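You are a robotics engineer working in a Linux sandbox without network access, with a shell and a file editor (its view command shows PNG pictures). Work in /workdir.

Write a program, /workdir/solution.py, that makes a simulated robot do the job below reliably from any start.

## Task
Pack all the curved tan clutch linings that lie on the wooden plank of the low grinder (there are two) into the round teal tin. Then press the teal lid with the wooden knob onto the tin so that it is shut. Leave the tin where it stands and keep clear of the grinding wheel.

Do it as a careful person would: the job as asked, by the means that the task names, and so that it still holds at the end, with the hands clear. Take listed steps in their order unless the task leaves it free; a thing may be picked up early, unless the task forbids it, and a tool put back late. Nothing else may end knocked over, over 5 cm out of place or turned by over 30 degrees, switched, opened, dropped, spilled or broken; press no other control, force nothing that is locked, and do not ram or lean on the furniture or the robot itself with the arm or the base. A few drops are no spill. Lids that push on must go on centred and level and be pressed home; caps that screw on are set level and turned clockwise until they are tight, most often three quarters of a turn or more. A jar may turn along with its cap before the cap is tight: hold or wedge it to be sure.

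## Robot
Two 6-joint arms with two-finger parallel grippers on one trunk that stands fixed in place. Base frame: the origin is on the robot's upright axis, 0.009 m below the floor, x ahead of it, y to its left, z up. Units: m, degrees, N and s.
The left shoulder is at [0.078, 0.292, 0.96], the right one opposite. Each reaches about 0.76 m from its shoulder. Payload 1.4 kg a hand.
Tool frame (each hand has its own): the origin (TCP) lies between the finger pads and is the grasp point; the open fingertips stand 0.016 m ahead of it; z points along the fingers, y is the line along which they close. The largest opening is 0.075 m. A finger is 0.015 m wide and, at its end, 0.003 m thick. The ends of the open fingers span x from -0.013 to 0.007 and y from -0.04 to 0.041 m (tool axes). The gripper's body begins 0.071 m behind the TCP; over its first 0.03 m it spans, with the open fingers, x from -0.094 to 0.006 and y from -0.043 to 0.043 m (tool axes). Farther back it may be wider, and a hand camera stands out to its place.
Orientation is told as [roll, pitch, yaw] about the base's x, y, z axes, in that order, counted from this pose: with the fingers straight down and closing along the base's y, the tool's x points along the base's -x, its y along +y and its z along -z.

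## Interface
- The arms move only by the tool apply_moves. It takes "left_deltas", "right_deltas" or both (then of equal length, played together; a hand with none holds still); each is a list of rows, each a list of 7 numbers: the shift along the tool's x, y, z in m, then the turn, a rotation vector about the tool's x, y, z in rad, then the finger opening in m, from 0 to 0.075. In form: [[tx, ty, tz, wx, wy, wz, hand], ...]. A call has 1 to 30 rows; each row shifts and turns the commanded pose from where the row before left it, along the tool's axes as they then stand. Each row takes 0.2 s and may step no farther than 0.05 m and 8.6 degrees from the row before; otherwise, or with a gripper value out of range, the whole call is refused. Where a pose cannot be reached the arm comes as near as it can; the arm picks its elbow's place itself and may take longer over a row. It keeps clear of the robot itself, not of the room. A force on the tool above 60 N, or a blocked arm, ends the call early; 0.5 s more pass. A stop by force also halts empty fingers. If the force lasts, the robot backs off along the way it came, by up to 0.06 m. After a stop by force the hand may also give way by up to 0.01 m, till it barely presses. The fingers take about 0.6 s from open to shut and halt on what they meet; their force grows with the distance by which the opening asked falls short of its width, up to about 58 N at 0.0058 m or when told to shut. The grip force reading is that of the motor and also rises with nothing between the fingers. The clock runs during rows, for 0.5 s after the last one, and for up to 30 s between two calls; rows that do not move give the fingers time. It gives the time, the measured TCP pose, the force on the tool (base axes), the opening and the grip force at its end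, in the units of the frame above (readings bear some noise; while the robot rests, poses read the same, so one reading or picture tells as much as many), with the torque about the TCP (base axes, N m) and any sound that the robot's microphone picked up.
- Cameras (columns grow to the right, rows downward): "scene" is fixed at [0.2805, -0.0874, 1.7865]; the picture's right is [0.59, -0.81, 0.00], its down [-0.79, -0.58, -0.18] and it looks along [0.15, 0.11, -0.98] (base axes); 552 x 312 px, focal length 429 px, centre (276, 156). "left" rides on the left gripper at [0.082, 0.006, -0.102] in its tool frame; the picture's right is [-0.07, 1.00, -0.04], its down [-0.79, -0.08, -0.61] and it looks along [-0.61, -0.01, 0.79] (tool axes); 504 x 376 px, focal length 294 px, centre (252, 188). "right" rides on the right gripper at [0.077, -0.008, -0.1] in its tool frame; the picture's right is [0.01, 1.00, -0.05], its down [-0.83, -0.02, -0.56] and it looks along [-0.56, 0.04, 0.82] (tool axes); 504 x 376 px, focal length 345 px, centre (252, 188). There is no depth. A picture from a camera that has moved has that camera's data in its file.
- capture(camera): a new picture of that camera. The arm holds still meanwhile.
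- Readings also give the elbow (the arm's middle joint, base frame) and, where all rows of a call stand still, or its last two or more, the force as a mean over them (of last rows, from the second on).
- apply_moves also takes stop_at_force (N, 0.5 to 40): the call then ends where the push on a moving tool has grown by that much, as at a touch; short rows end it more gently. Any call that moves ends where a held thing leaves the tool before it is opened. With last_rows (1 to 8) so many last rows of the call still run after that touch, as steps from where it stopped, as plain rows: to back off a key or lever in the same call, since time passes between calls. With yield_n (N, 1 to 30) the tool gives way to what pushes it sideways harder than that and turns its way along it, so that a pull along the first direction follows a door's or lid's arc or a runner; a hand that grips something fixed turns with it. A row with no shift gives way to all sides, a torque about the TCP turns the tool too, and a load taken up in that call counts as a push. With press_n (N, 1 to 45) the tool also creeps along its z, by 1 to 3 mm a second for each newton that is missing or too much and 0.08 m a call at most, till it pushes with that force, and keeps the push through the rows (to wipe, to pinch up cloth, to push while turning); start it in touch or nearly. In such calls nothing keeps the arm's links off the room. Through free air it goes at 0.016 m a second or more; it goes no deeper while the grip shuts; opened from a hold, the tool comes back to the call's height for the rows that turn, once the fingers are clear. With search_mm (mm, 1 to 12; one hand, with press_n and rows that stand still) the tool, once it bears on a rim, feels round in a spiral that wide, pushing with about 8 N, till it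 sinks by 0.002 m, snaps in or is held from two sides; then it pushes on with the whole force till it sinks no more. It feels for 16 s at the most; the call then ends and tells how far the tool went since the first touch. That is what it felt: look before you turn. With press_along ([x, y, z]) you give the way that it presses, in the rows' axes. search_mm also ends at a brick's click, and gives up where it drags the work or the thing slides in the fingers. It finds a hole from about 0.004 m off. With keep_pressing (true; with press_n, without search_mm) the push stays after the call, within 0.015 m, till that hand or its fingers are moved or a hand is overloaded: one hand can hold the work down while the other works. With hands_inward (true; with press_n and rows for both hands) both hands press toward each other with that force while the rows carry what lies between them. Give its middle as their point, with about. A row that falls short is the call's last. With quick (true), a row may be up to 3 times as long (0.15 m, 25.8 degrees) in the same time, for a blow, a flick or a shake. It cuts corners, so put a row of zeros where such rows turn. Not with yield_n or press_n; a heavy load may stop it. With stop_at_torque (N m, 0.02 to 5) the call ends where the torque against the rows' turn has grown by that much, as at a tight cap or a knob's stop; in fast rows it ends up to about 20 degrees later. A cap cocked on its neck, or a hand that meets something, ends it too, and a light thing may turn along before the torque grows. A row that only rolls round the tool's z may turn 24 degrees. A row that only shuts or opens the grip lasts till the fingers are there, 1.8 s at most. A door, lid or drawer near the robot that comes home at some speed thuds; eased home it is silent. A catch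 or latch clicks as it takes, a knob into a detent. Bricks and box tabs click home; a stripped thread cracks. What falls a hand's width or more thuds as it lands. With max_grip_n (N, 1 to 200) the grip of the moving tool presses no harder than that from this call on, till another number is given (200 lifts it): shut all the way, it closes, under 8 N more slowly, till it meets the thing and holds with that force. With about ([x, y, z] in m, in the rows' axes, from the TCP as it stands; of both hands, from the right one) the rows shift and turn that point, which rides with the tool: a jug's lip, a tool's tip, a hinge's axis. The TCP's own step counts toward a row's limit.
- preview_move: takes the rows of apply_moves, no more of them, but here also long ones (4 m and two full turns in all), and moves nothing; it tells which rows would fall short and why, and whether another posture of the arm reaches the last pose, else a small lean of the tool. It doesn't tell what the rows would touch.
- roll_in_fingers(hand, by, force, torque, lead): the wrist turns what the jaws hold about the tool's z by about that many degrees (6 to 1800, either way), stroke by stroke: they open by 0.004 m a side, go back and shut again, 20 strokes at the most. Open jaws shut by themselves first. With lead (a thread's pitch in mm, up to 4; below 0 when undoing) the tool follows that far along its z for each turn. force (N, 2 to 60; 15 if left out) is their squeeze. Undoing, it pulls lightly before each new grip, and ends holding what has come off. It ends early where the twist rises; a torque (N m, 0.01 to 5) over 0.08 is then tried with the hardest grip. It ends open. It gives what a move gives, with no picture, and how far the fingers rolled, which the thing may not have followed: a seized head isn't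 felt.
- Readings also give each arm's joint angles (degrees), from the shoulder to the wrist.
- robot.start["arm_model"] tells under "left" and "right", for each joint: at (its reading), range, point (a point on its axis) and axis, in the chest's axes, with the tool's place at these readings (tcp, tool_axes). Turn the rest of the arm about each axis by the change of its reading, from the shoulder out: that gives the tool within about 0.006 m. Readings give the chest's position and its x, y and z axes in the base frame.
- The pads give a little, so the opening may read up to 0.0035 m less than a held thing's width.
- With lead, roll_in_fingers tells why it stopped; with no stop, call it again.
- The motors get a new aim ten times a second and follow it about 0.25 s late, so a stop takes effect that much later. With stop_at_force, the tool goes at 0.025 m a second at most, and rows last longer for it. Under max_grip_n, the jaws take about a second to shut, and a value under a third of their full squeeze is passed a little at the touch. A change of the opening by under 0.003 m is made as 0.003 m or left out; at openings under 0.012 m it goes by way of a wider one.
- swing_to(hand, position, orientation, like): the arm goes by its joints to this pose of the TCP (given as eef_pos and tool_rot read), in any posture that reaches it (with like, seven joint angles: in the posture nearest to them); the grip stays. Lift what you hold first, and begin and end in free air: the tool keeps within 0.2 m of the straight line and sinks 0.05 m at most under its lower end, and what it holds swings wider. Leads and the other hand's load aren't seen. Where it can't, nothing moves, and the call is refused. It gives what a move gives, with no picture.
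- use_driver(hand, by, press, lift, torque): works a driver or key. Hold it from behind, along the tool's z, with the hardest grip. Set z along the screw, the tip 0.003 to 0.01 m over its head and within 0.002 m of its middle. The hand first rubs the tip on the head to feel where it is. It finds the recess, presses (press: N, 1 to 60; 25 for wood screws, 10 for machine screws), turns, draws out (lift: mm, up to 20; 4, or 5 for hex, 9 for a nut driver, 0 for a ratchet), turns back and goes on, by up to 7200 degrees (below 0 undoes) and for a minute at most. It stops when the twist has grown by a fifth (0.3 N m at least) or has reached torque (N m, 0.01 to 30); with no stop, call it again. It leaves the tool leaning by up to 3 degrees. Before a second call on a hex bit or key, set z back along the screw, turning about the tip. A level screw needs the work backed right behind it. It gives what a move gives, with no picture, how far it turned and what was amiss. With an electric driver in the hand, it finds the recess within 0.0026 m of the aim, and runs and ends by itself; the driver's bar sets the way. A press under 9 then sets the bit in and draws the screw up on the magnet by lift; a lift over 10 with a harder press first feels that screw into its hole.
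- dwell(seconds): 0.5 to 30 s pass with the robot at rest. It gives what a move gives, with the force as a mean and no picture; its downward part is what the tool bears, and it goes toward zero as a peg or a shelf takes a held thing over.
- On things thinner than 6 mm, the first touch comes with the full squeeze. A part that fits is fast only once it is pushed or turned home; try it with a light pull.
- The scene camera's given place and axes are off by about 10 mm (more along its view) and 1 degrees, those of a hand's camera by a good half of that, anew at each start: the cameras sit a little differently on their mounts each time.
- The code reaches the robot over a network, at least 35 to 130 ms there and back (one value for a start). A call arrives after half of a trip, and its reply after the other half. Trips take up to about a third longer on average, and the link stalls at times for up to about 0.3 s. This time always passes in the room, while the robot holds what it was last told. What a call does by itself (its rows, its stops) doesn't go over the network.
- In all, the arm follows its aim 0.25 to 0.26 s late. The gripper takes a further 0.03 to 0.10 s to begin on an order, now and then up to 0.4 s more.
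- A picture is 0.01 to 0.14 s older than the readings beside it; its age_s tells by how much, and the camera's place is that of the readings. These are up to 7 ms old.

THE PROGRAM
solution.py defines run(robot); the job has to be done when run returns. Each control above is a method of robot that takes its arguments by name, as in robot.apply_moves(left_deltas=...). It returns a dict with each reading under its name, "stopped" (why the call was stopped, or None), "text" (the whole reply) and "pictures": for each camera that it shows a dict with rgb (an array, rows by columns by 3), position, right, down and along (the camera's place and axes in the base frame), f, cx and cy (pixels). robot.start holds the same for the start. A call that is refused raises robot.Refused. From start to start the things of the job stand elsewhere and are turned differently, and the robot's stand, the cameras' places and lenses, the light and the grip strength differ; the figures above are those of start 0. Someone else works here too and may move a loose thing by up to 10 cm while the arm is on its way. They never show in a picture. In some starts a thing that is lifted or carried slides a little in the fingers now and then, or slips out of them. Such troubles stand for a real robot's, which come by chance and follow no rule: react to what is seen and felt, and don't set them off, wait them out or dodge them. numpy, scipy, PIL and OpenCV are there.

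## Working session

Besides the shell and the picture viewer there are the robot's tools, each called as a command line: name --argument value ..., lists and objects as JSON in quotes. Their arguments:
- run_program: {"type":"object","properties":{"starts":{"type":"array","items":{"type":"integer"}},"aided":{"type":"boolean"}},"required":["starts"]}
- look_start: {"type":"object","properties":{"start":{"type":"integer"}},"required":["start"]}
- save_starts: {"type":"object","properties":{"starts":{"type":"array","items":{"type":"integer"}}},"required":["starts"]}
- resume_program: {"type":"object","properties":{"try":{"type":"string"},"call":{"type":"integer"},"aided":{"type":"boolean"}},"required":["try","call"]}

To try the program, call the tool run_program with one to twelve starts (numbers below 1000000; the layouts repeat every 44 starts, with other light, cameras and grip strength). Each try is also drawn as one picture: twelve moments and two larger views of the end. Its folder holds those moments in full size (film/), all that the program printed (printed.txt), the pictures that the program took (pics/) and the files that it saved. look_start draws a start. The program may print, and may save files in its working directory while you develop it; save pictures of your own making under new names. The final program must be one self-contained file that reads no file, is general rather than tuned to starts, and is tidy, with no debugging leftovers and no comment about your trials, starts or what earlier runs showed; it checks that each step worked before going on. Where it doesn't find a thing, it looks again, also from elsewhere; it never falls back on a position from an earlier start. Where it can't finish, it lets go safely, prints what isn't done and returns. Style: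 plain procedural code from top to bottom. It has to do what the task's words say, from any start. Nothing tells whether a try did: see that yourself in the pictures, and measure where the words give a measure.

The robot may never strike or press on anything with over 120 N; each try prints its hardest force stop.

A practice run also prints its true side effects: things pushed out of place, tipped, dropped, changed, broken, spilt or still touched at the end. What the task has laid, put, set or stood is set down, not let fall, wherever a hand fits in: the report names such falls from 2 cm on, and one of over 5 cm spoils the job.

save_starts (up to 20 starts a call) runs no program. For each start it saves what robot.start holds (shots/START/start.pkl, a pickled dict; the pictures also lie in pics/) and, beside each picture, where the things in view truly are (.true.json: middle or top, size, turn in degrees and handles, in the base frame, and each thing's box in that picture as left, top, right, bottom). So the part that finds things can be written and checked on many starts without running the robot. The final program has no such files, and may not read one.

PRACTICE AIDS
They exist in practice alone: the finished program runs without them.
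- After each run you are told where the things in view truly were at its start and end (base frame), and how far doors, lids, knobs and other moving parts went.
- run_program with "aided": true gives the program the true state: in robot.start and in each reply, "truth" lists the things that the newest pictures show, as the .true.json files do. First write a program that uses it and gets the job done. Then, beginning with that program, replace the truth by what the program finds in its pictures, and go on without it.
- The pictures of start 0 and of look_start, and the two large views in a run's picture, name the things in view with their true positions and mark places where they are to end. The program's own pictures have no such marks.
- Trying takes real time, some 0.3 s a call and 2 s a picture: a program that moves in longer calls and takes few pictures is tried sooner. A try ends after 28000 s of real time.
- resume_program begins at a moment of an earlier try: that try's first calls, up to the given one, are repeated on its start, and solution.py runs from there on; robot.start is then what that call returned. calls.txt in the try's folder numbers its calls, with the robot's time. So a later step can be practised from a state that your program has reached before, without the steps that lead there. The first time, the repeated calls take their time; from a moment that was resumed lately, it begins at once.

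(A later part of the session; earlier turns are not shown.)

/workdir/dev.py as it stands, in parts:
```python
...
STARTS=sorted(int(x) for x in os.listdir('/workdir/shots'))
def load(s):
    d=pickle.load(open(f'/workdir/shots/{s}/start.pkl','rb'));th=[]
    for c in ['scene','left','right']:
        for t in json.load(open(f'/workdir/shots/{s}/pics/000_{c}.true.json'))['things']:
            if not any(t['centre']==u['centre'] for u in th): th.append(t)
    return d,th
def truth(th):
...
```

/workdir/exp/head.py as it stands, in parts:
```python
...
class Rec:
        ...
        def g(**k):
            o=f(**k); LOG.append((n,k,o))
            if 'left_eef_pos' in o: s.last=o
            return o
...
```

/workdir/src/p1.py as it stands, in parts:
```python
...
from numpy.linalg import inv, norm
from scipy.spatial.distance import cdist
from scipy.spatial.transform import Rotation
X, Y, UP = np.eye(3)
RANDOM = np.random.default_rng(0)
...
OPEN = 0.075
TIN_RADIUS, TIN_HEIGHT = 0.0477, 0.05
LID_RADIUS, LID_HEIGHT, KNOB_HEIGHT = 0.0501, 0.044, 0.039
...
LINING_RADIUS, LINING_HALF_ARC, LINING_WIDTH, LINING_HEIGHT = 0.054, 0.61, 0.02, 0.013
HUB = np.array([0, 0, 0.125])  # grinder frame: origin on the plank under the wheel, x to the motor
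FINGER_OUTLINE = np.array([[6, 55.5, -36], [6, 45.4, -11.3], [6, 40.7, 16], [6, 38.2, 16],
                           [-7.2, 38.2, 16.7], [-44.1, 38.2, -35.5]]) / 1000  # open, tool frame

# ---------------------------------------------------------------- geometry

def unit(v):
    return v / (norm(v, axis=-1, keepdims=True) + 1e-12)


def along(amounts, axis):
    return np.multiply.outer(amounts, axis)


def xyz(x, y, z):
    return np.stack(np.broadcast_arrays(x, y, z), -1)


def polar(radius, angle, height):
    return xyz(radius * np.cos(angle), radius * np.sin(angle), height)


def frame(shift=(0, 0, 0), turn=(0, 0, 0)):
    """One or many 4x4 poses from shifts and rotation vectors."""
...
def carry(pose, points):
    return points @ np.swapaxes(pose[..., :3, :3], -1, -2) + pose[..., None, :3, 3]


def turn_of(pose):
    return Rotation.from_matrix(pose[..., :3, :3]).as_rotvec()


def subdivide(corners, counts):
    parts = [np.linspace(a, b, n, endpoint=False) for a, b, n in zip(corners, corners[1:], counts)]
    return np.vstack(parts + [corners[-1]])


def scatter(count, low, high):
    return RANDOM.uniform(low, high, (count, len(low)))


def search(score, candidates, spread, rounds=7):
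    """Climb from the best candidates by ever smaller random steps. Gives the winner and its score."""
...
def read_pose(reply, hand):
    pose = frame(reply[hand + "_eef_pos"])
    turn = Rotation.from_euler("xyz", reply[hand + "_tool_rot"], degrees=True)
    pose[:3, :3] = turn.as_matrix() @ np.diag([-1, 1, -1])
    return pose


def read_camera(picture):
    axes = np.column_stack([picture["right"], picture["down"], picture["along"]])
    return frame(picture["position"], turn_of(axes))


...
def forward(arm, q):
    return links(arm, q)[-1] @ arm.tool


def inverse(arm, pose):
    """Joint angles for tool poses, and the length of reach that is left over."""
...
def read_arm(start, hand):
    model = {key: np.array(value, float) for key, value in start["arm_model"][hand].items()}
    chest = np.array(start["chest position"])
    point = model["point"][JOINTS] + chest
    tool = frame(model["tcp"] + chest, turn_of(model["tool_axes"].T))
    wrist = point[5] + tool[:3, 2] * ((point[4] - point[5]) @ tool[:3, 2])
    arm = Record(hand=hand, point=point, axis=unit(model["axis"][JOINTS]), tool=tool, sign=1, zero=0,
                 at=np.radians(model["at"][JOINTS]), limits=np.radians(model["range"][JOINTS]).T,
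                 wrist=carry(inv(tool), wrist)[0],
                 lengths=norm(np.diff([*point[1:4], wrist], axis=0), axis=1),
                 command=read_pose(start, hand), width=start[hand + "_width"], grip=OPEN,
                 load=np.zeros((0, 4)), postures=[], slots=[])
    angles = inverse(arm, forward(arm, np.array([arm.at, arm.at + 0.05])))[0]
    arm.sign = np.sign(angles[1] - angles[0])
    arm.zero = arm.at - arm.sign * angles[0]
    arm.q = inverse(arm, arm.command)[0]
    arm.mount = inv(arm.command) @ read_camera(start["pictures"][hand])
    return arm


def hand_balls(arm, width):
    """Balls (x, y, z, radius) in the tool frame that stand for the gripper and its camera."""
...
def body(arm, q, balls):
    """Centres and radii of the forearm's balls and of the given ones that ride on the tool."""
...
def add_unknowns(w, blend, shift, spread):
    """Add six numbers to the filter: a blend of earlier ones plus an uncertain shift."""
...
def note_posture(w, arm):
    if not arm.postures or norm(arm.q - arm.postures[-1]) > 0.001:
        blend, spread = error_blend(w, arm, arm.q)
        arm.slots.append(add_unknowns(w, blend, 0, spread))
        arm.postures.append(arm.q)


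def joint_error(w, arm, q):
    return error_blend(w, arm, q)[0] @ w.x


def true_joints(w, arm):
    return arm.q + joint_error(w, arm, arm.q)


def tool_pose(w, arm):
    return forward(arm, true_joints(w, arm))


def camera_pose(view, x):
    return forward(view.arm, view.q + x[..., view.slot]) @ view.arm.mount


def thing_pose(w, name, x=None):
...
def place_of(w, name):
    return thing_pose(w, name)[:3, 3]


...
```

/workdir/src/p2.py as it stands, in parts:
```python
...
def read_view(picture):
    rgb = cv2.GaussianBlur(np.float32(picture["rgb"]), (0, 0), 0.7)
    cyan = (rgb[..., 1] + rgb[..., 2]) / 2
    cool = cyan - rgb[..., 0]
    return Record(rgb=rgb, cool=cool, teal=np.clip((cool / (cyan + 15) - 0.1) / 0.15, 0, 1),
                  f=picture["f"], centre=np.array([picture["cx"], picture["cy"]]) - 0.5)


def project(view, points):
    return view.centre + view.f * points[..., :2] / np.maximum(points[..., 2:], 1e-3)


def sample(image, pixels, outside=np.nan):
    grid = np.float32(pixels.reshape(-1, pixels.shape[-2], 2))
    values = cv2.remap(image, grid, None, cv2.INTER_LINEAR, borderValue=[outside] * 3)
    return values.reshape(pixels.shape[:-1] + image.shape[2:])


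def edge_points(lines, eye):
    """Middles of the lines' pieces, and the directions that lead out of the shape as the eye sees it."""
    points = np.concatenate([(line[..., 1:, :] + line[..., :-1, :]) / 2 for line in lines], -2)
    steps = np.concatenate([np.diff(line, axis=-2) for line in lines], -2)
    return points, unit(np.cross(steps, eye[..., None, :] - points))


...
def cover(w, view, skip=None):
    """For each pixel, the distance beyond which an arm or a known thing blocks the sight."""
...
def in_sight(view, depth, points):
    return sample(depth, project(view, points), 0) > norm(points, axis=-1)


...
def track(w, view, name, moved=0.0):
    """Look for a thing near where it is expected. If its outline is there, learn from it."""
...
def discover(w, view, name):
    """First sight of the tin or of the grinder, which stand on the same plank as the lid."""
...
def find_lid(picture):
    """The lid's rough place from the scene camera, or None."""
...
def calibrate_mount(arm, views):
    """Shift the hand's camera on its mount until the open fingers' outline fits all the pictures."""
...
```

View /workdir/view/a.png

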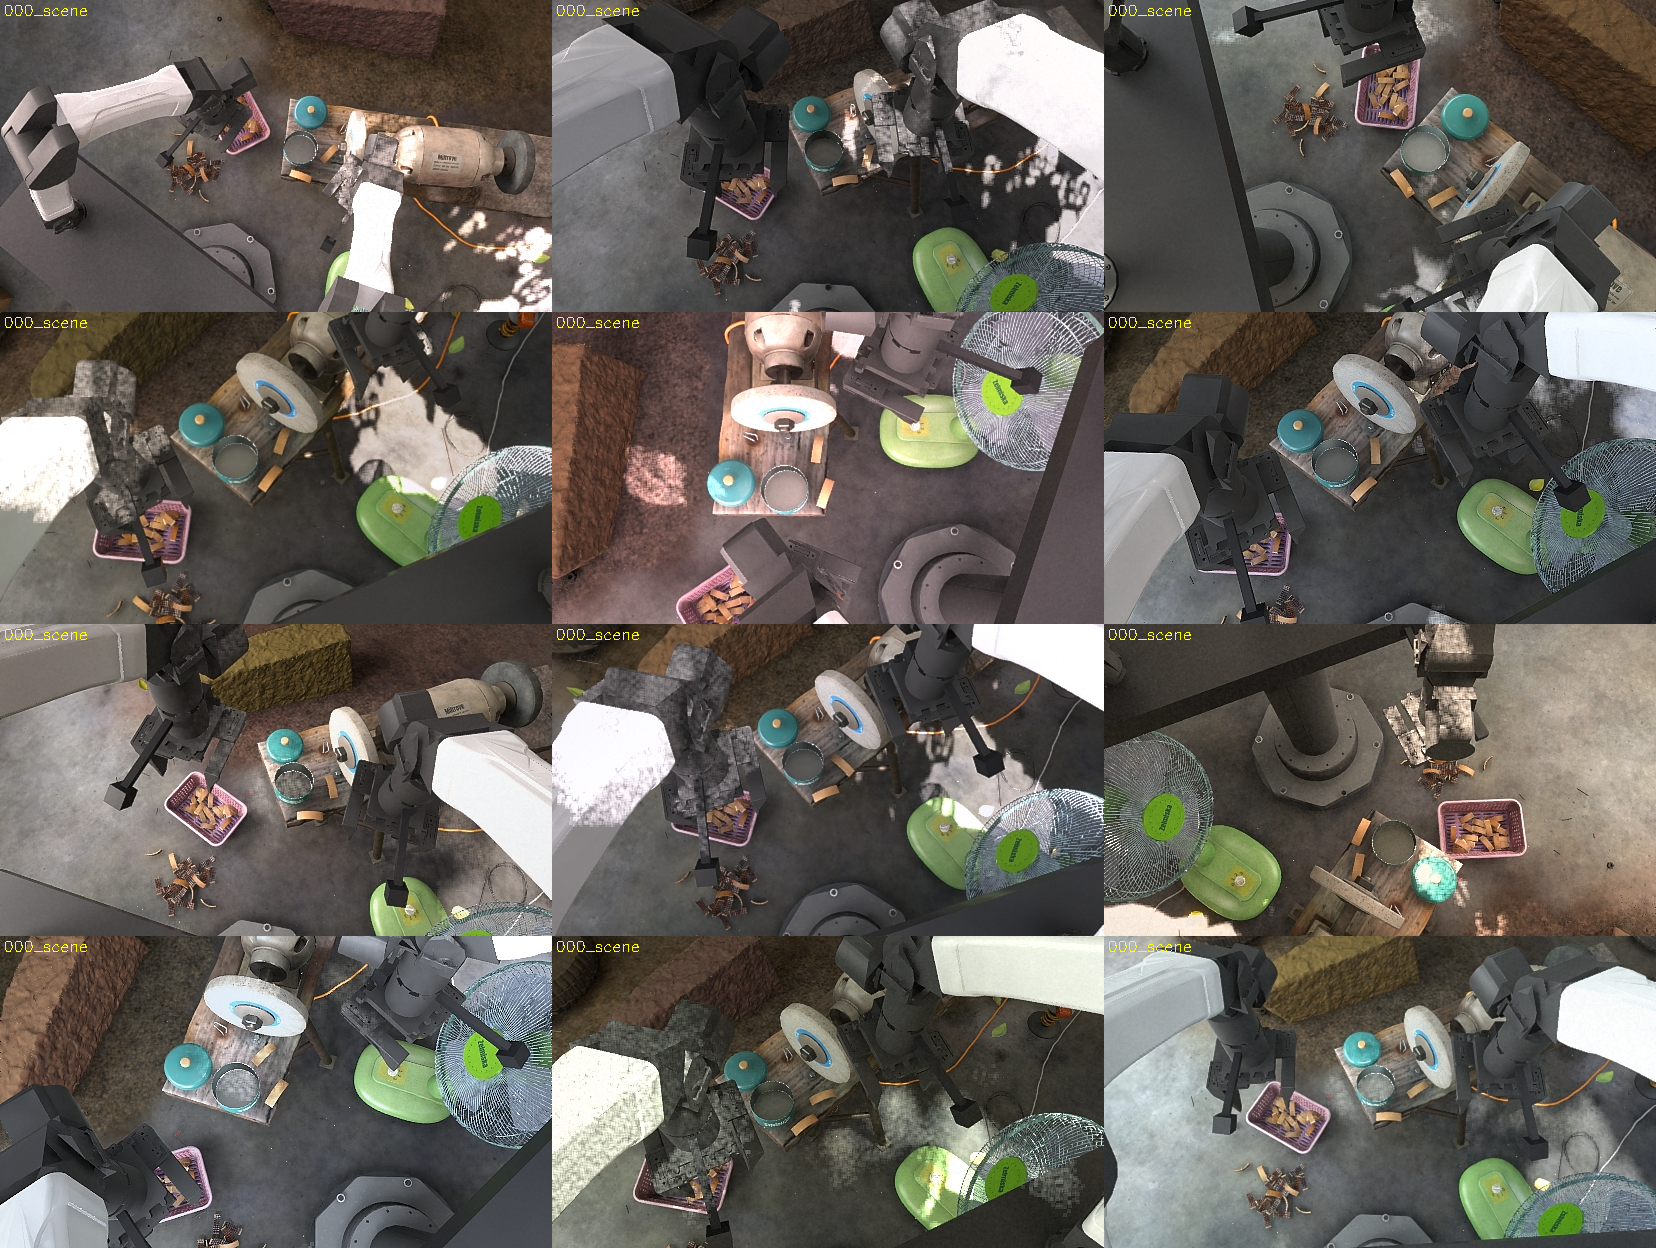

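```bash
cd /workdir && cat > src/p3.py <<'E'
# ---------------------------------------------------------------- linings in pictures

def arch(lengthwise, across, sink=0.0):
    """Points of a lining's back, from -1 to 1 each way, with the origin under its middle."""
    angle, radius = np.multiply(lengthwise, LINING_HALF_ARC), LINING_RADIUS - sink
    return xyz(radius * np.sin(angle), np.multiply(across, LINING_WIDTH / 2),
               radius * np.cos(angle) - LINING_RADIUS + LINING_HEIGHT)


def lining_pose(w, spot):
    """A spot is x, y and heading on the plank, in the grinder's frame."""
    return thing_pose(w, "grinder") @ frame(spot * [1, 1, 0], spot * [0, 0, 1])


def add_tan_map(w, view):
    """Brightness and tan colour of each pixel, with the grey wheel as the measure of the colour cast."""
    logs = np.log(view.rgb + 8)
    tint = logs[..., :2] - logs[..., 1:]
    angle = np.linspace(0, 2 * np.pi, 60)
    face = carry(inv(camera_pose(view, w.x)) @ thing_pose(w, "grinder"),
                 HUB + xyz(-0.013, 0.075 * np.sin(angle), 0.075 * np.cos(angle)))
    usable = in_sight(view, cover(w, view, "grinder"), face) & (sample(view.rgb, project(view, face))[:, 1] < 235)
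    if usable.sum() > 8:
        view.arm.grey = np.median(sample(tint, project(view, face))[usable], 0)
    red, yellow = np.moveaxis(tint - view.arm.grey, -1, 0)
    tan = np.clip([(yellow - 0.1) / 0.14, 2 + red / 0.05, 1.5 + (yellow - red) / 0.05], 0, 1).prod(0)
    glare = np.clip((view.rgb[..., 0] / max(view.rgb[..., 0].max(), 230) - 0.88) / 0.06, 0, 1)
    view.tan = np.float32(np.dstack([logs[..., 0], 2 * yellow, np.maximum(tan, 0.6 * glare)]))
    view.depth = cover(w, view)


def lining_evidence(view, seen):
    """For poses in the camera's frame: how much a lining shows there, and what share of it is in sight."""
    border = subdivide(np.array([[-1, -1], [1, -1], [1, 1], [-1, 1], [-1, -1]]), [16, 8, 16, 8])
    middles = (border[1:] + border[:-1]) / 2
    eye = inv(seen)[..., :3, 3]
    points, outward = edge_points([arch(*border.T)], eye)
    deep, inner, outer, beyond = (
        sample(view.tan, project(view, carry(seen, probes))) for probes in
        (arch(*(middles * [0.88, 0.55]).T), points - 0.001 * outward, points + 0.001 * outward, points + 0.004 * outward))
    step, mottle = (uniform_filter1d(np.nan_to_num(inner - other)[..., :2], 3, -2, mode="wrap") for other in (outer, deep))
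    evidence = (0.32 * np.tanh(step[..., 0] / 0.12) + 0.35 * np.tanh(norm(step, axis=-1) / 0.2)
                - 0.2 * np.tanh(norm(mottle, axis=-1) / 0.2) + 0.33 * deep[..., 2] - 0.1 * beyond[..., 2])
    facing = ((arch(*middles.T, -1) - points) * unit(eye[..., None, :] - points)).sum(-1) > 0.15
    visible = facing & in_sight(view, view.depth, carry(seen, points)) & np.isfinite(evidence)
    return np.where(visible, evidence, 0).mean(-1), visible.mean(-1)


def lining_score(w, views, spots):
    poses = lining_pose(w, spots)
    evidence, share = np.sum([lining_evidence(view, inv(camera_pose(view, w.x)) @ poses) for view in views], 0)
    return evidence / (np.maximum(share, 0.6) + 0.3)


def find_linings(w, views, count):
    """Search the whole free end of the plank for up to so many linings."""
    def score(spots):
        spine = carry(lining_pose(w, spots), arch(np.linspace(-0.8, 0.8, 5), 0))
        gaps = distances(w, spine)
        free = np.min([gaps[name].min(1) for name in gaps if name != "plank"], 0) > 0.004
        outside = norm(spine[:, 2] - place_of(w, "tin"), axis=1) > TIN_RADIUS
        return lining_score(w, views, spots) * free * outside
    w.linings = []
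    spots = scatter(40000, [PLANK_LOW[0], PLANK_LOW[1], 0], [0.04, PLANK_HIGH[1], np.pi])
    spots = spots[np.argsort(np.concatenate([score(batch) for batch in np.split(spots, 80)]))[-3000:]]
    for _ in range(count):
        spot, quality = search(score, spots, [0.003, 0.003, 0.1])
        debug(f"lining {spot} {quality:.2f}")  # DEV
        if quality > 0.42:
            w.linings.append(spot)


# ---------------------------------------------------------------- planning

def cylinder(radial, axial, radius, low, high):
    side, end = radial - radius, np.maximum(low - axial, axial - high)
    return np.hypot(np.maximum(side, 0), np.maximum(end, 0)) + np.minimum(np.maximum(side, end), 0)


def box(points, low, high):
    x, y, z = np.moveaxis(np.maximum(low - points, points - high), -1, 0)
    outside = np.sqrt(np.maximum(x, 0) ** 2 + np.maximum(y, 0) ** 2 + np.maximum(z, 0) ** 2)
    return outside + np.minimum(np.maximum(np.maximum(x, y), z), 0)


def distances(w, points):
    """Distance of the points from each solid that stands in the room."""
    if "grinder" not in w.things:
        return {"grinder": points[..., 2] - w.safe_height}
    local = carry(inv(thing_pose(w, "grinder")), points)
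    radial = np.hypot(local[..., 1], local[..., 2] - HUB[2])
    parts = [cylinder(radial, local[..., 0], *part) for part in GRINDER_PARTS]
    gaps = {"grinder": np.min(parts, 0), "plank": box(local, PLANK_LOW, PLANK_HIGH)}
    for name, thing in w.things.items():
        if name != "grinder" and not thing.holder:
            x, y, z = np.moveaxis(carry(inv(thing_pose(w, name)), points), -1, 0)
            radial = np.hypot(x, y)
            if name == "tin":
                gaps[name] = cylinder(abs(radial - TIN_RADIUS), z, 0.0005, 0, TIN_HEIGHT)
            else:
                gaps[name] = np.minimum(cylinder(radial, z, LID_RADIUS, 0, 0.022), cylinder(radial, z, 0.011, 0, LID_HEIGHT))
    if w.linings:
        low, high = arch(-1, -1) * [1, 1, 0], arch(1, 1) * [1, 1, 0] + LINING_HEIGHT * UP
        gaps["lining"] = np.min([box(carry(inv(lining_pose(w, spot)), points), low, high) for spot in w.linings], 0)
    return gaps


def room(w, arm, q, width=None, ignore=()):
    """The arm's clearance at true joint angles, in multiples of the least that is wanted."""
    balls = np.vstack([hand_balls(arm, arm.width if width is None else width), arm.load])
    centres, radii = body(arm, q, balls)
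    wanted = dict(MARGINS, plank=np.where(radii < 0.005, 0.002, 0.01))
    shares = [((gap - radii - arm.doubt) / wanted[name]).min(-1)
              for name, gap in distances(w, centres).items() if name not in ignore]
    other, sizes = body(arm.other, true_joints(w, arm.other), np.array([[-0.02, 0, -0.04, 0.07], [0, 0, -0.13, 0.11]]))
    large = radii > 0.012
    large[9:20] = True
    apart = norm(centres[..., large, None, :] - other, axis=-1) - sizes - radii[large, None]
    shares.append(apart.min((-1, -2)) / 0.01)
    return -np.log(np.exp(-4 * np.clip(shares, -20, 20)).sum(0)) / 4


def joints_for(w, arm, poses):
    """True joint angles for tool poses, and a penalty for those at the end of the arm's range."""
    q, spare = inverse(arm, poses)
    read = q - joint_error(w, arm, arm.q)
    slack = np.minimum(read - arm.limits[0], arm.limits[1] - read).min(-1)
    return q, np.maximum(0.003 - spare, 0) * 300 + np.maximum(0.1 - slack, 0) * 10


def escape(w, arm, pose, width):
    """Short steps from a tight pose out to free air, as true joint angles."""
    path = [joints_for(w, arm, pose)[0]]
    heading, best = UP, room(w, arm, path[0], width)
    while best < 2.5 and len(path) < 20:
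        ways = unit(heading + RANDOM.normal(size=(150, 3)) * 0.7)
        q, strain = joints_for(w, arm, frame(0.007 * ways) @ pose)
        rooms = room(w, arm, q, width) - strain
        pick = np.argmax(np.minimum(rooms, best + 1) + 0.15 * ways @ heading + 0.1 * ways @ UP)
        heading, best, pose = ways[pick], rooms[pick], frame(0.007 * ways[pick]) @ pose
        path.append(q[pick])
    return path


def route(w, arm, goal, width):
    """A clear path to a tool pose, as true joint angles."""
    out, back = escape(w, arm, tool_pose(w, arm), width), escape(w, arm, goal, width)
    a, b = out[-1], back[-1]
    enough = min(2, room(w, arm, np.array([a, b]), width).min() - 0.2)
    def legs(via):
        return np.concatenate([np.linspace(a, via, 12, axis=-2), np.linspace(via, b, 12, axis=-2)], -2)
    def score(via):
        clear = room(w, arm, legs(via).reshape(-1, 6), width).reshape(len(via), -1)
        length = norm(via - a, axis=1) + norm(via - b, axis=1)
        beyond = np.maximum(arm.limits[0] + 0.2 - via, via - arm.limits[1] + 0.2).clip(0).sum(1)
        return np.minimum(clear.min(1), enough) - 0.2 * length - 3 * beyond
    via = (a + b) / 2
    for spread in (0.2, 0.3, 0.3, 0.2, 0.2, 0.1, 0.1):
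        if room(w, arm, legs(via), width).min() >= enough:
            break
        options = np.vstack([via, via + RANDOM.normal(size=(60, 6)) * spread])
        via = options[score(options).argmax()]
    debug(f"route {len(out)} {len(back)} enough {enough:.1f} got {room(w, arm, legs(via), width).min():.1f} ends {room(w, arm, np.array(out), width).min():.1f} {room(w, arm, np.array(back), width).min():.1f}")  # DEV
    if room(w, arm, legs(via), width).min() < min(0.7, enough):
        raise Stuck("there is no clear path for the arm")
    return out + [via] + back[::-1]


def downward(heading, pitch, roll=0.0):
    """Tool orientations: the fingers point down, pitched towards the heading and rolled about it."""
    return frame(turn=along(heading, UP)) @ frame(turn=along(roll, X)) @ frame(turn=along(np.pi - pitch, Y))


def pin(turned, tool_point, place):
    """Shift tool poses so that a point of the tool lies at a place."""
    return frame(place) @ turned @ frame(-np.asarray(tool_point))


# ---------------------------------------------------------------- moving

def read_arms(w, reply):
    for arm in w.arms:
        arm.q = inverse(arm, read_pose(reply, arm.hand))[0]
        arm.width = reply[arm.hand + "_width"]


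def send(w, arm, poses, **options):
    """Command these tool poses, one a row. Gives the last reply."""
    for first in range(0, len(poses), 30):
        chain = np.array([arm.command, *poses[first:first + 30]])
        steps = inv(chain[:-1]) @ chain[1:]
        rows = np.column_stack([steps[:, :3, 3], turn_of(steps), np.full(len(steps), arm.grip)])
        reply = w.robot.apply_moves(**{arm.hand + "_deltas": rows.tolist()}, **options)
        read_arms(w, reply)
        arm.command = chain[-1]
        if reply["stopped"]:
            debug("STOPPED " + reply["text"])  # DEV
            arm.command = read_pose(reply, arm.hand)
            break
    return reply


def follow(w, arm, path):
    """Go through true joint angles, slowly where it is tight. The command leads each joint by its friction."""
    path = np.array([true_joints(w, arm), *path])
    poses, rooms = forward(arm, path), room(w, arm, path)
    steps = inv(poses[:-1]) @ poses[1:]
    sizes = np.maximum(norm(steps[:, :3, 3], axis=1), 0.3 * norm(turn_of(steps), axis=1))
    paces = np.interp(np.minimum(rooms[:-1], rooms[1:]), [1, 3], [0.008, 0.025])
    read = np.array([arm.q] + [q - joint_error(w, arm, q - path[0] + arm.q) for q in path[1:]])
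    targets = subdivide(read, np.ceil(sizes / paces + 1e-6).astype(int))
    lead, turning, commands = inverse(arm, arm.command)[0] - arm.q, arm.q, []
    driven = np.zeros(6, bool)
    for target in targets[1:]:
        moves = abs(target - turning) > 0.0012
        arm.rising = np.where(moves, target > turning, arm.rising).astype(int)
        turning = np.where(moves, target, turning)
        lead = np.where(moves, arm.lead[arm.rising, range(6)], lead)
        driven |= moves
        commands.append(target + lead)
    if send(w, arm, forward(arm, np.array(commands)))["stopped"]:
        return False
    arm.lead[arm.rising[driven], driven] = (commands[-1] - arm.q)[driven].clip(-0.05, 0.05)
    return True


def glide(w, arm, goal, within=0.0012):
    """Go straight to a near pose, and correct what is left over."""
    for _ in range(4):
        here = tool_pose(w, arm)
        step = inv(here) @ goal
        size = max(norm(step[:3, 3]), 0.1 * norm(turn_of(step)))
        debug(f"  glide {(goal - here)[:3, 3].round(4) * 1000} {np.degrees(norm(turn_of(step))):.1f}")  # DEV
        if size < within:
            break
        shares = np.linspace(0, 1, 2 + int(size / 0.008))[1:]
        poses = here @ frame(along(shares, step[:3, 3]), along(shares, turn_of(step)))
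        if not follow(w, arm, inverse(arm, poses)[0]):
            return False
    return True


def travel(w, arm, goal, width=None):
    """Go to a pose by a clear path, taking on the given opening once in free air."""
    if width is not None and width != arm.grip:
        out = escape(w, arm, tool_pose(w, arm), max(width, arm.width))
        if len(out) > 1:
            follow(w, arm, escape(w, arm, tool_pose(w, arm), arm.width))
        arm.grip = arm.width = width
    return follow(w, arm, route(w, arm, goal, arm.width))


def set_fingers(w, arm, width, **options):
    arm.grip = width
    send(w, arm, [arm.command] * 2, **options)


def rest(w, arm):
    """Draw the hand back in front of its own shoulder."""
    goal = pin(downward(0, 0), [0, 0, 0], arm.point[0] + [0.28, 0, -0.03])
    if norm((tool_pose(w, arm) - goal)[:3, 3]) > 0.04:
        travel(w, arm, goal, OPEN)


# ---------------------------------------------------------------- looking

def capture(w, camera):
    return w.robot.capture(camera=camera)["pictures"][camera]


def look(w, arm, view=None):
    """Take a hand picture and learn from it; its `found` names the things that were seen."""
    view = view or read_view(capture(w, arm.hand))
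    for each in w.arms:
        note_posture(w, each)
    view.arm, view.q, view.slot = arm, arm.q, arm.slots[-1]
    view.arms = [(each, each.q, each.slots[-1], each.width) for each in w.arms]
    before = tool_pose(w, arm)  # DEV
    view.found = {name for name in ("grinder", "tin", "lid") if name in w.things and track(w, view, name)}
    for name in ("lid", "tin", "grinder"):
        if name not in w.things:
            if view.found and discover(w, view, name):
                view.found.add(name)
        elif name not in view.found and track(w, view, name, 0 if name == "grinder" or w.things[name].holder else 0.04):
            debug(f"second search found {name}")  # DEV
            view.found.add(name)
    if len(view.found) > 1:
        arm.doubt = 0
    if "grinder" in w.things:
        add_tan_map(w, view)
    debug(f"look {arm.hand} {sorted(view.found)} hand shift {(tool_pose(w, arm) - before)[:3, 3].round(4) * 1000}", w, view)  # DEV
    return view


def viewpoint(w, arm, points, elevation, distance, ignore=(), avoid=()):
    """A tool pose whose camera sees the points past its fingers, from about this elevation and distance."""
    middle = points.mean(0)
    def poses(c):
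        return pin(downward(*c.T[:3]), carry(arm.mount, xyz(c.T[3], c.T[4], 1) * c[:, 5:]), middle)
    def score(c):
        camera = poses(c) @ arm.mount
        eye = camera[:, :3, 3]
        x, y, z = np.moveaxis(carry(inv(camera), points), -1, 0)
        inside = np.clip(np.min([arm.field[0] - abs(x / z), arm.field[1] + y / z, -0.05 - y / z], 0) / 0.1, -1, 1)
        rays = points[:, None] + unit(eye[:, None] - points)[:, :, None] * np.arange(0.012, 0.2, 0.014)[:, None]
        gaps = [gap.min(-1) for name, gap in distances(w, rays).items() if name not in ("plank", "lining", *ignore)]
        seen = np.minimum(inside, np.all(np.greater(gaps, 0.004), 0))
        q, strain = joints_for(w, arm, poses(c))
        stale = sum(np.maximum(1 - norm(eye - old, axis=1) / 0.12, 0) for old in avoid)
        return (4 * seen.mean(1) + np.minimum(room(w, arm, q, OPEN), 3) - 3 * strain - stale
                - abs(np.arcsin(unit(eye - middle)[:, 2]) - elevation) - 6 * abs(c[:, 5] - distance)
                - 0.1 * norm(q - arm.q, axis=1))
    low = [-2.5, -0.5, -0.6, -0.3, -0.4, distance - 0.02]
    high = [2.5, 1.2, 0.6, 0.3, -0.2, distance + 0.12]
    best = search(score, scatter(1000, low, high), [0.2, 0.15, 0.15, 0.08, 0.04, 0.02], 5)[0]
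    return poses(best[None])[0]


def survey(w):
    """Find the lid, the tin and the grinder, and calibrate both hand cameras."""
    place = find_lid(w.robot.start["pictures"]["scene"])
    pictures = {arm.hand: [read_view(w.robot.start["pictures"][arm.hand])] for arm in w.arms}
    for arm in w.arms:
        rest(w, arm)
        calibrate_mount(arm, pictures[arm.hand] + [read_view(capture(w, arm.hand))])
    place = find_lid(capture(w, "scene"))
    if place is None:
        raise Stuck("the lid was not found")
    slot = add_unknowns(w, np.zeros((6, 0)), [*place, 0, 0, 0], [0.025, 0.025, 0.05, 0, 0, 0])
    w.things["lid"] = Record(slot=slot, holder=None)
    views, eyes = [], []
    for arm in (w.arms[0], w.arms[0], w.arms[1]) * 2:
        known = [place_of(w, name) for name in w.things]
        around = np.mean(known, 0) + polar(0.13, np.arange(8)[:, None] * np.pi / 4, [0, 0.1]).reshape(-1, 3)
        travel(w, arm, viewpoint(w, arm, around, 0.95, 0.4, ("grinder", "tin", "lid"), eyes))
        views.append(look(w, arm))
        eyes.append(camera_pose(views[-1], w.x)[:3, 3])
        if len(w.things) == 3 and len(views) > 1:
            return views
    raise Stuck("the tin or the grinding wheel was not found")


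def look_for_linings(w, views, count):
    """Look over the plank from further places until so many linings are seen on it."""
    grid = xyz(np.linspace(-0.17, -0.03, 5)[:, None], np.linspace(-0.09, 0.09, 6), 0.01).reshape(-1, 3)
    eyes = []
    for arm in (w.arms[1], w.arms[1], w.arms[0], w.arms[1], w.arms[0]):
        points = carry(thing_pose(w, "grinder"), grid)
        points = points[cdist(points, [place_of(w, "tin"), place_of(w, "lid")]).min(1) > 0.06]
        rest(w, arm.other)
        travel(w, arm, viewpoint(w, arm, points, 0.95, 0.27, avoid=eyes), OPEN)
        views.append(look(w, arm))
        eyes.append(camera_pose(views[-1], w.x)[:3, 3])
        views[:] = [view for view in views if view.found and hasattr(view, "tan")]
        if len(eyes) > 1:
            find_linings(w, views, count)
            if len(w.linings) == count:
                return


E
python3 - <<'E'
s=open('/workdir/src/p1.py').read()
s=s.replace("from scipy.spatial.distance","from scipy.ndimage import uniform_filter1d\nfrom scipy.spatial.distance")
s=s.replace("FINGER_OUTLINE = ","""GRINDER_PARTS = [(0.1, -0.013, 0.013), (0.04, -0.02, 0), (0.018, -0.04, 0), (0.01, -0.048, 0),
                 (0.1, 0.06, 0.45)]  # radius and extent along the shaft: wheel, flange, nut, shaft, motor
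PLANK_LOW, PLANK_HIGH = np.array([-0.195, -0.09, -0.05]), np.array([0.6, 0.17, 0])
MARGINS = {"grinder": 0.011, "tin": 0.006, "lid": 0.006, "lining": 0.005}
FRICTION = np.radians([0.2, 0.75, 0.5, 0.45, 0.37, 0.33])  # how far each joint trails its command
FINGER_OUTLINE = """)
s=s.replace("""

# ---------------------------------------------------------------- geometry""","""

class Stuck(Exception):
    \"\"\"The job cannot be carried on.\"\"\"


# ---------------------------------------------------------------- geometry""")
s=s.replace("load=np.zeros((0, 4)), postures=[], slots=[])","load=np.zeros((0, 4)), postures=[], slots=[], doubt=0.03, grey=(0.02, 0.08),\n                 lead=np.array([-FRICTION, FRICTION]), rising=np.zeros(6, int))")
s=s.replace("""    arm.mount = inv(arm.command) @ read_camera(start["pictures"][hand])
""","""    picture = start["pictures"][hand]
    arm.mount = inv(arm.command) @ read_camera(picture)
    arm.field = np.array([picture["cx"], picture["cy"]]) / picture["f"]
""")
open('/workdir/src/p1.py','w').write(s)
E
cat > src/p4.py <<'E'
# ---------------------------------------------------------------- packing the linings

PINCH = np.array([-0.001, 0, 0.008])  # where the fingertips meet a lining, in the tool frame


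def pinch_pose(w, spot, grasp, width):
    """Tool poses for grasps: heading against the lining, pitch, roll, and shift along and across it."""
    heading, pitch, roll, lengthwise, across = grasp.T
    turned = downward(heading, pitch, roll)
    tips = xyz([0.006, 0.006, -0.007, -0.007], np.array([1, -1, 1, -1]) * (width / 2 + 0.002), 0.016)
    height = 0.003 - carry(turned, tips - PINCH)[..., 2].min(-1)
    return lining_pose(w, spot) @ pin(turned, PINCH, xyz(lengthwise, across, height))


def plan_pinch(w, arm, spot, width):
    """The best grasp of a lining with this arm and opening, and its score."""
    def score(grasps):
        pose = pinch_pose(w, spot, grasps, width)
        q, strain = joints_for(w, arm, pose)
        above = joints_for(w, arm, frame(0.012 * UP) @ pose)[0]
        clear = np.minimum(room(w, arm, q, width), room(w, arm, above, width) + 0.2)
        return (np.minimum(clear, 1.3) - strain - 0.6 * np.sin(grasps[:, 0]) ** 2 - 0.1 * grasps[:, 1] ** 2
                - (grasps[:, 2] * (width + 0.02) / 0.02) ** 4 - (grasps[:, 3] / 0.02) ** 2 - (grasps[:, 4] / 0.01) ** 2)
    grasps = scatter(4000, [-np.pi, -0.5, -0.25, -0.005, 0], [np.pi, 1.4, 0.25, 0.005, 0])
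    grasps = grasps[np.argsort(joints_for(w, arm, pinch_pose(w, spot, grasps, width))[1])[:700]]
    return search(score, grasps, [0.1, 0.1, 0.06, 0.003, 0.001], 6)


E
cat > t11.py <<'E'
from dev import *
def world(s):
    d,th=load(s);T=truth(th);w=Record(x=np.zeros(0),cov=np.zeros((0,0)),things={},arms=[read_arm(d,h) for h in['left','right']],linings=[])
    for n in['lid','tin','grinder']: w.things[n]=Record(slot=add_unknowns(w,np.zeros((6,len(w.x))),T[n],0),holder=None)
    for a,b in zip(w.arms,w.arms[::-1]): a.other=b;a.doubt=0;a.q=inverse(a,pin(downward(0,0),[0,0,0],a.point[0]+[.28,0,-.03]))[0]
    G=inv(thing_pose(w,'grinder'))
    w.linings=sorted([np.r_[carry(G,q[:3])[0,:2],(q[3]-T['grinder'][5]+np.pi/2)%np.pi-np.pi/2] for q in T['lin']],key=lambda s:s[0])
    return w
if __name__=='__main__':
  for s in STARTS[int(sys.argv[1])::2]:
    w=world(s);row='';t=time.time()
    for spot in w.linings:
        r=[(*plan_pinch(w,a,spot,wd),a,wd) for a in w.arms for wd in(.036,.046,.058)];g,q,a,wd=max(r,key=lambda r:r[1])
        C,rad=body(a,inverse(a,pinch_pose(w,spot,g,wd))[0],hand_balls(a,wd));D={k[:3]:int((v-rad).min()*1000) for k,v in distances(w,C).items()}
        row+=f" | ({spot[0]*1000:4.0f},{spot[1]*1000:4.0f},{np.degrees(spot[2]):4.0f}) {a.hand[0]} {wd} q={q:5.2f} psi{(np.degrees(g[0])+90)%180-90:4.0f} th{np.degrees(g[1]):4.0f} ro{np.degrees(g[2]):4.0f} s{g[3]*1000:3.0f} w{D['gri']:3d} t{D['tin']:3d} l{D['lin']:2d}"
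    print(f'{s:2d}',row,round(time.time()-t))
E
sed -i 's/^def debug_track.*/def debug_track(**k): pass\ndef debug(*a): pass/' dev.py
export OMP_NUM_THREADS=1; (python3 t11.py 0 > o0.txt & python3 t11.py 1 > o1.txt; wait); sort -n o0.txt o1.txt
```

```text
 0  | (-129, -66, -14) r 0.058 q= 1.01 psi -36 th  38 ro  -2 s  3 w 28 t  8 l 8 | ( -51,   7,  52) r 0.046 q=-0.15 psi  10 th  73 ro  -6 s -2 w 12 t  0 l 8 6
 1  | (-124, -73, -19) r 0.036 q= 1.25 psi  -6 th  33 ro  -5 s -0 w 19 t 11 l 7 | ( -42, -45,  48) r 0.036 q= 1.15 psi  -2 th  66 ro  -2 s -2 w 17 t 19 l 7 6
 2  | (-133, -68, -17) r 0.036 q= 1.08 psi  -7 th  37 ro  -7 s  5 w 21 t  8 l 7 | ( -50, -38,  68) r 0.036 q= 1.16 psi  -1 th  63 ro  -7 s -0 w 17 t 19 l 7 6
 3  | (-119, -70,   1) l 0.036 q= 1.16 psi   5 th  22 ro  11 s -1 w 33 t  9 l 7 | ( -35, -38,  18) r 0.046 q= 0.71 psi  22 th  73 ro   8 s -6 w 16 t  8 l 6 6
 4  | (-143, -74, -21) r 0.036 q= 1.29 psi  -1 th  -8 ro   5 s -0 w 20 t  8 l 7 | ( -44, -60, -10) r 0.058 q= 0.87 psi  39 th  63 ro   7 s  2 w 20 t  9 l 7 5
 5  | (-143, -68, -10) r 0.036 q= 0.98 psi   6 th  22 ro  11 s  1 w 50 t  7 l 7 | ( -56, -37,  38) l 0.046 q= 1.11 psi  12 th  70 ro   5 s -1 w 17 t  9 l 8 6
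 6  | (-128, -75, -22) r 0.036 q= 1.27 psi   0 th   5 ro   7 s  1 w 21 t 10 l 7 | ( -46, -23,  80) r 0.036 q= 0.91 psi  -5 th  67 ro  -9 s -2 w 13 t 16 l 7 6
 7  | (-145, -73, -22) r 0.036 q= 1.29 psi  -0 th  -9 ro   6 s  0 w 21 t  9 l 7 | ( -67, -51, -88) r 0.036 q= 1.22 psi  -0 th  48 ro  -6 s  0 w 16 t 22 l 7 5
 8  | (-126, -69,   5) r 0.036 q= 1.15 psi   3 th  20 ro  11 s -0 w 32 t  9 l 7 | ( -53, -35,  20) r 0.046 q= 0.60 psi  27 th  72 ro  10 s -3 w 15 t  8 l 6 6
 9  | (-121, -71, -18) r 0.036 q= 1.23 psi  -3 th  31 ro  -8 s  2 w 20 t 10 l 7 | ( -45, -24, -30) l 0.058 q=-0.46 psi  36 th  49 ro  -7 s -3 w  2 t  0 l 6 6
10  | (-119, -69, -10) r 0.046 q= 1.13 psi -20 th  34 ro  -8 s  2 w 19 t  8 l 9 | ( -42, -53, -25) r 0.036 q= 0.36 psi -14 th   0 ro -16 s -3 w 11 t 10 l 5 6
11  | (-143, -68, -30) r 0.036 q= 1.21 psi   1 th  40 ro  -6 s  3 w 28 t  9 l 7 | ( -40, -42,   4) r 0.058 q= 0.58 psi  38 th  75 ro   9 s -3 w 18 t  8 l 6 6
12  | (-137, -71, -16) r 0.036 q= 1.18 psi   1 th  -2 ro  11 s  3 w 21 t 10 l 7 | ( -36, -35,  27) r 0.046 q= 0.81 psi  15 th  76 ro   6 s -9 w 19 t  9 l 7 6
13  | (-130, -67, -12) r 0.058 q= 0.98 psi -36 th  38 ro  -3 s  4 w 38 t  8 l 8 | ( -47, -16, -80) r 0.036 q= 0.54 psi -20 th  62 ro -13 s  1 w 12 t  9 l 5 6
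14  | (-120, -64,   2) r 0.036 q= 0.76 psi  11 th  28 ro  11 s  3 w 31 t  6 l 6 | ( -47, -42,  61) r 0.036 q= 1.12 psi  -3 th  59 ro  -8 s -2 w 16 t 17 l 7 5
15  | (-139, -70, -18) r 0.036 q= 1.20 psi   0 th  -2 ro  10 s  3 w 23 t  9 l 7 | ( -41, -34,  50) r 0.036 q= 1.04 psi  -1 th  70 ro   0 s -7 w 17 t 17 l 7 6
16  | (-136, -65, -11) r 0.058 q= 0.72 psi -40 th  38 ro  -5 s 10 w 39 t  9 l 7 | ( -46, -35,  43) l 0.036 q= 1.13 psi   1 th  70 ro   3 s -3 w 19 t 11 l 7 6
17  | (-137, -74, -24) r 0.036 q= 1.29 psi  -1 th  -5 ro   6 s  0 w 18 t  9 l 7 | ( -51, -53, -24) l 0.036 q= 0.65 psi  13 th  47 ro  13 s -3 w 13 t  8 l 6 6
18  | (-135, -65, -11) r 0.036 q= 0.76 psi  12 th  26 ro  11 s  3 w 44 t  6 l 6 | ( -39, -43, -28) r 0.036 q= 0.03 psi  23 th  48 ro  13 s -4 w  6 t  7 l 4 6
19  | (-144, -66,  -9) r 0.036 q= 1.03 psi   4 th  17 ro  11 s -0 w 47 t  7 l 7 | ( -42, -23,  18) r 0.036 q= 0.11 psi  26 th  70 ro  10 s -4 w  9 t  5 l 3 6
20  | (-144, -66, -14) r 0.036 q= 0.87 psi  10 th  19 ro  11 s  2 w 48 t  7 l 6 | ( -39, -26, -48) r 0.036 q=-0.59 psi -48 th  57 ro -12 s -5 w  3 t 17 l 0 6
21  | (-128, -68, -11) r 0.058 q= 1.01 psi -35 th  37 ro  -4 s  4 w 22 t  8 l 8 | ( -46,   5,  85) r 0.036 q= 0.50 psi  -9 th  77 ro  -8 s -5 w 10 t  6 l 5 5
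22  | (-127, -69, -16) r 0.046 q= 1.13 psi -20 th  37 ro  -6 s  3 w 19 t  8 l 9 | ( -37, -31, -39) r 0.036 q=-0.72 psi  34 th  48 ro  15 s  0 w  0 t  4 l 2 6
23  | (-122, -72, -21) r 0.036 q= 1.26 psi  -3 th  31 ro  -5 s  0 w 22 t  9 l 7 | ( -50, -25,  15) r 0.036 q= 0.04 psi  30 th  68 ro  10 s -0 w 10 t  4 l 2 5
24  | (-117, -67, -11) r 0.046 q= 1.11 psi -23 th  34 ro  -7 s  2 w 19 t  9 l 8 | ( -50, -30, -72) r 0.046 q= 0.59 psi -31 th  64 ro -10 s -2 w 12 t 10 l 7 5
25  | (-128, -73, -25) r 0.036 q= 1.27 psi  -1 th  31 ro  -5 s  0 w 24 t  9 l 7 | ( -31,  61, -60) r 0.036 q=-0.88 psi -39 th  26 ro -15 s -5 w  0 t  7 l 0 5
26  | (-128, -68, -13) r 0.036 q= 1.10 psi  -8 th  34 ro  -9 s  3 w 19 t  9 l 6 | ( -56, -44, -79) r 0.046 q= 1.02 psi -25 th  60 ro  -8 s -1 w 16 t 15 l 8 6
27  | (-122, -68, -12) r 0.046 q= 1.09 psi -23 th  35 ro  -8 s  3 w 19 t  9 l 8 | ( -55,  -1, -68) r 0.036 q= 0.16 psi -24 th  67 ro -10 s  3 w  8 t  4 l 3 6
28  | (-136, -64, -11) r 0.058 q= 0.72 psi -40 th  38 ro  -5 s 10 w 34 t  8 l 7 | ( -51, -30,  68) r 0.036 q= 1.16 psi  -2 th  64 ro  -6 s -1 w 17 t 13 l 7 6
29  | (-145, -70, -18) r 0.036 q= 1.24 psi  -3 th  40 ro  -6 s  0 w 21 t  9 l 7 | ( -27, -56,  34) r 0.058 q= 1.15 psi  -4 th  69 ro   2 s -1 w 17 t 10 l17 5
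30  | (-133, -68,  -8) l 0.036 q= 0.97 psi   8 th  28 ro  11 s  0 w 49 t  7 l 6 | ( -51, -37,  33) l 0.046 q= 1.07 psi  14 th  74 ro   6 s -2 w 20 t  9 l 8 6
31  | (-142, -63, -14) r 0.036 q= 0.70 psi  11 th  23 ro  11 s  3 w 46 t  6 l 5 | ( -55, -45, -11) r 0.036 q= 0.65 psi  -1 th  46 ro  13 s  1 w 12 t  7 l 7 6
32  | (-143, -64, -17) r 0.036 q= 0.66 psi  -0 th  -9 ro  10 s  6 w 17 t  6 l 6 | ( -66, -22,  69) r 0.036 q= 0.99 psi  -1 th  72 ro   3 s -3 w 20 t  8 l 7 6
33  | (-143, -65, -13) l 0.036 q= 0.76 psi  10 th  21 ro  11 s  2 w 46 t  6 l 6 | ( -33, -45, -20) r 0.058 q=-0.00 psi  52 th  70 ro  10 s  5 w 14 t  7 l 4 6
34  | (-136, -62, -11) r 0.058 q= 0.74 psi -40 th  38 ro  -5 s  9 w 31 t  8 l 7 | ( -61, -10,  60) r 0.036 q= 0.58 psi   7 th  73 ro   7 s -4 w 13 t  6 l 5 5
35  | (-139, -68, -10) l 0.036 q= 1.03 psi   7 th  24 ro  12 s  1 w 50 t  8 l 7 | ( -44, -48, -21) l 0.036 q= 0.35 psi  20 th  47 ro  12 s -5 w  9 t  7 l 5 6
36  | (-128, -72, -17) r 0.046 q= 1.20 psi -11 th  37 ro  -6 s  2 w 22 t  8 l11 | ( -58,  -3,  62) l 0.036 q= 0.33 psi  12 th  81 ro   4 s -4 w 14 t  4 l 4 5
37  | (-125, -66,  -6) r 0.058 q= 0.91 psi -39 th  37 ro  -5 s  5 w 31 t  8 l 7 | ( -46, -35,  71) l 0.036 q= 0.98 psi   1 th  66 ro  -8 s -4 w 14 t 23 l 7 6
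39  | (-118, -75, -22) r 0.036 q= 1.27 psi   1 th  12 ro   7 s  1 w 20 t  9 l 7 | ( -47, -47, -23) r 0.036 q= 0.46 psi  13 th  47 ro  12 s -4 w  9 t  7 l 6 5
40  | (-114, -71, -18) r 0.046 q= 1.25 psi  -9 th  31 ro  -4 s  1 w 17 t  8 l11 | ( -51, -19,  46) l 0.046 q= 0.73 psi  15 th  79 ro   4 s -4 w 14 t  7 l 6 5
41  | (-136, -63, -11) r 0.058 q= 0.74 psi -40 th  37 ro  -5 s  9 w 37 t  9 l 7 | ( -60, -28,  81) r 0.036 q= 1.16 psi  -1 th  67 ro  -5 s -1 w 19 t 14 l 7 5
42  | (-136, -65, -11) r 0.058 q= 0.75 psi -40 th  38 ro  -5 s  9 w 37 t  9 l 7 | ( -59, -44,  13) l 0.046 q= 0.82 psi  28 th  66 ro  10 s -1 w 19 t  9 l 7 6
43  | (-126, -69, -14) r 0.036 q= 1.18 psi  -6 th  34 ro  -9 s  2 w 20 t 10 l 7 | ( -38, -40,  22) r 0.046 q= 0.94 psi  17 th  73 ro   8 s -6 w 19 t  9 l 7 6
```

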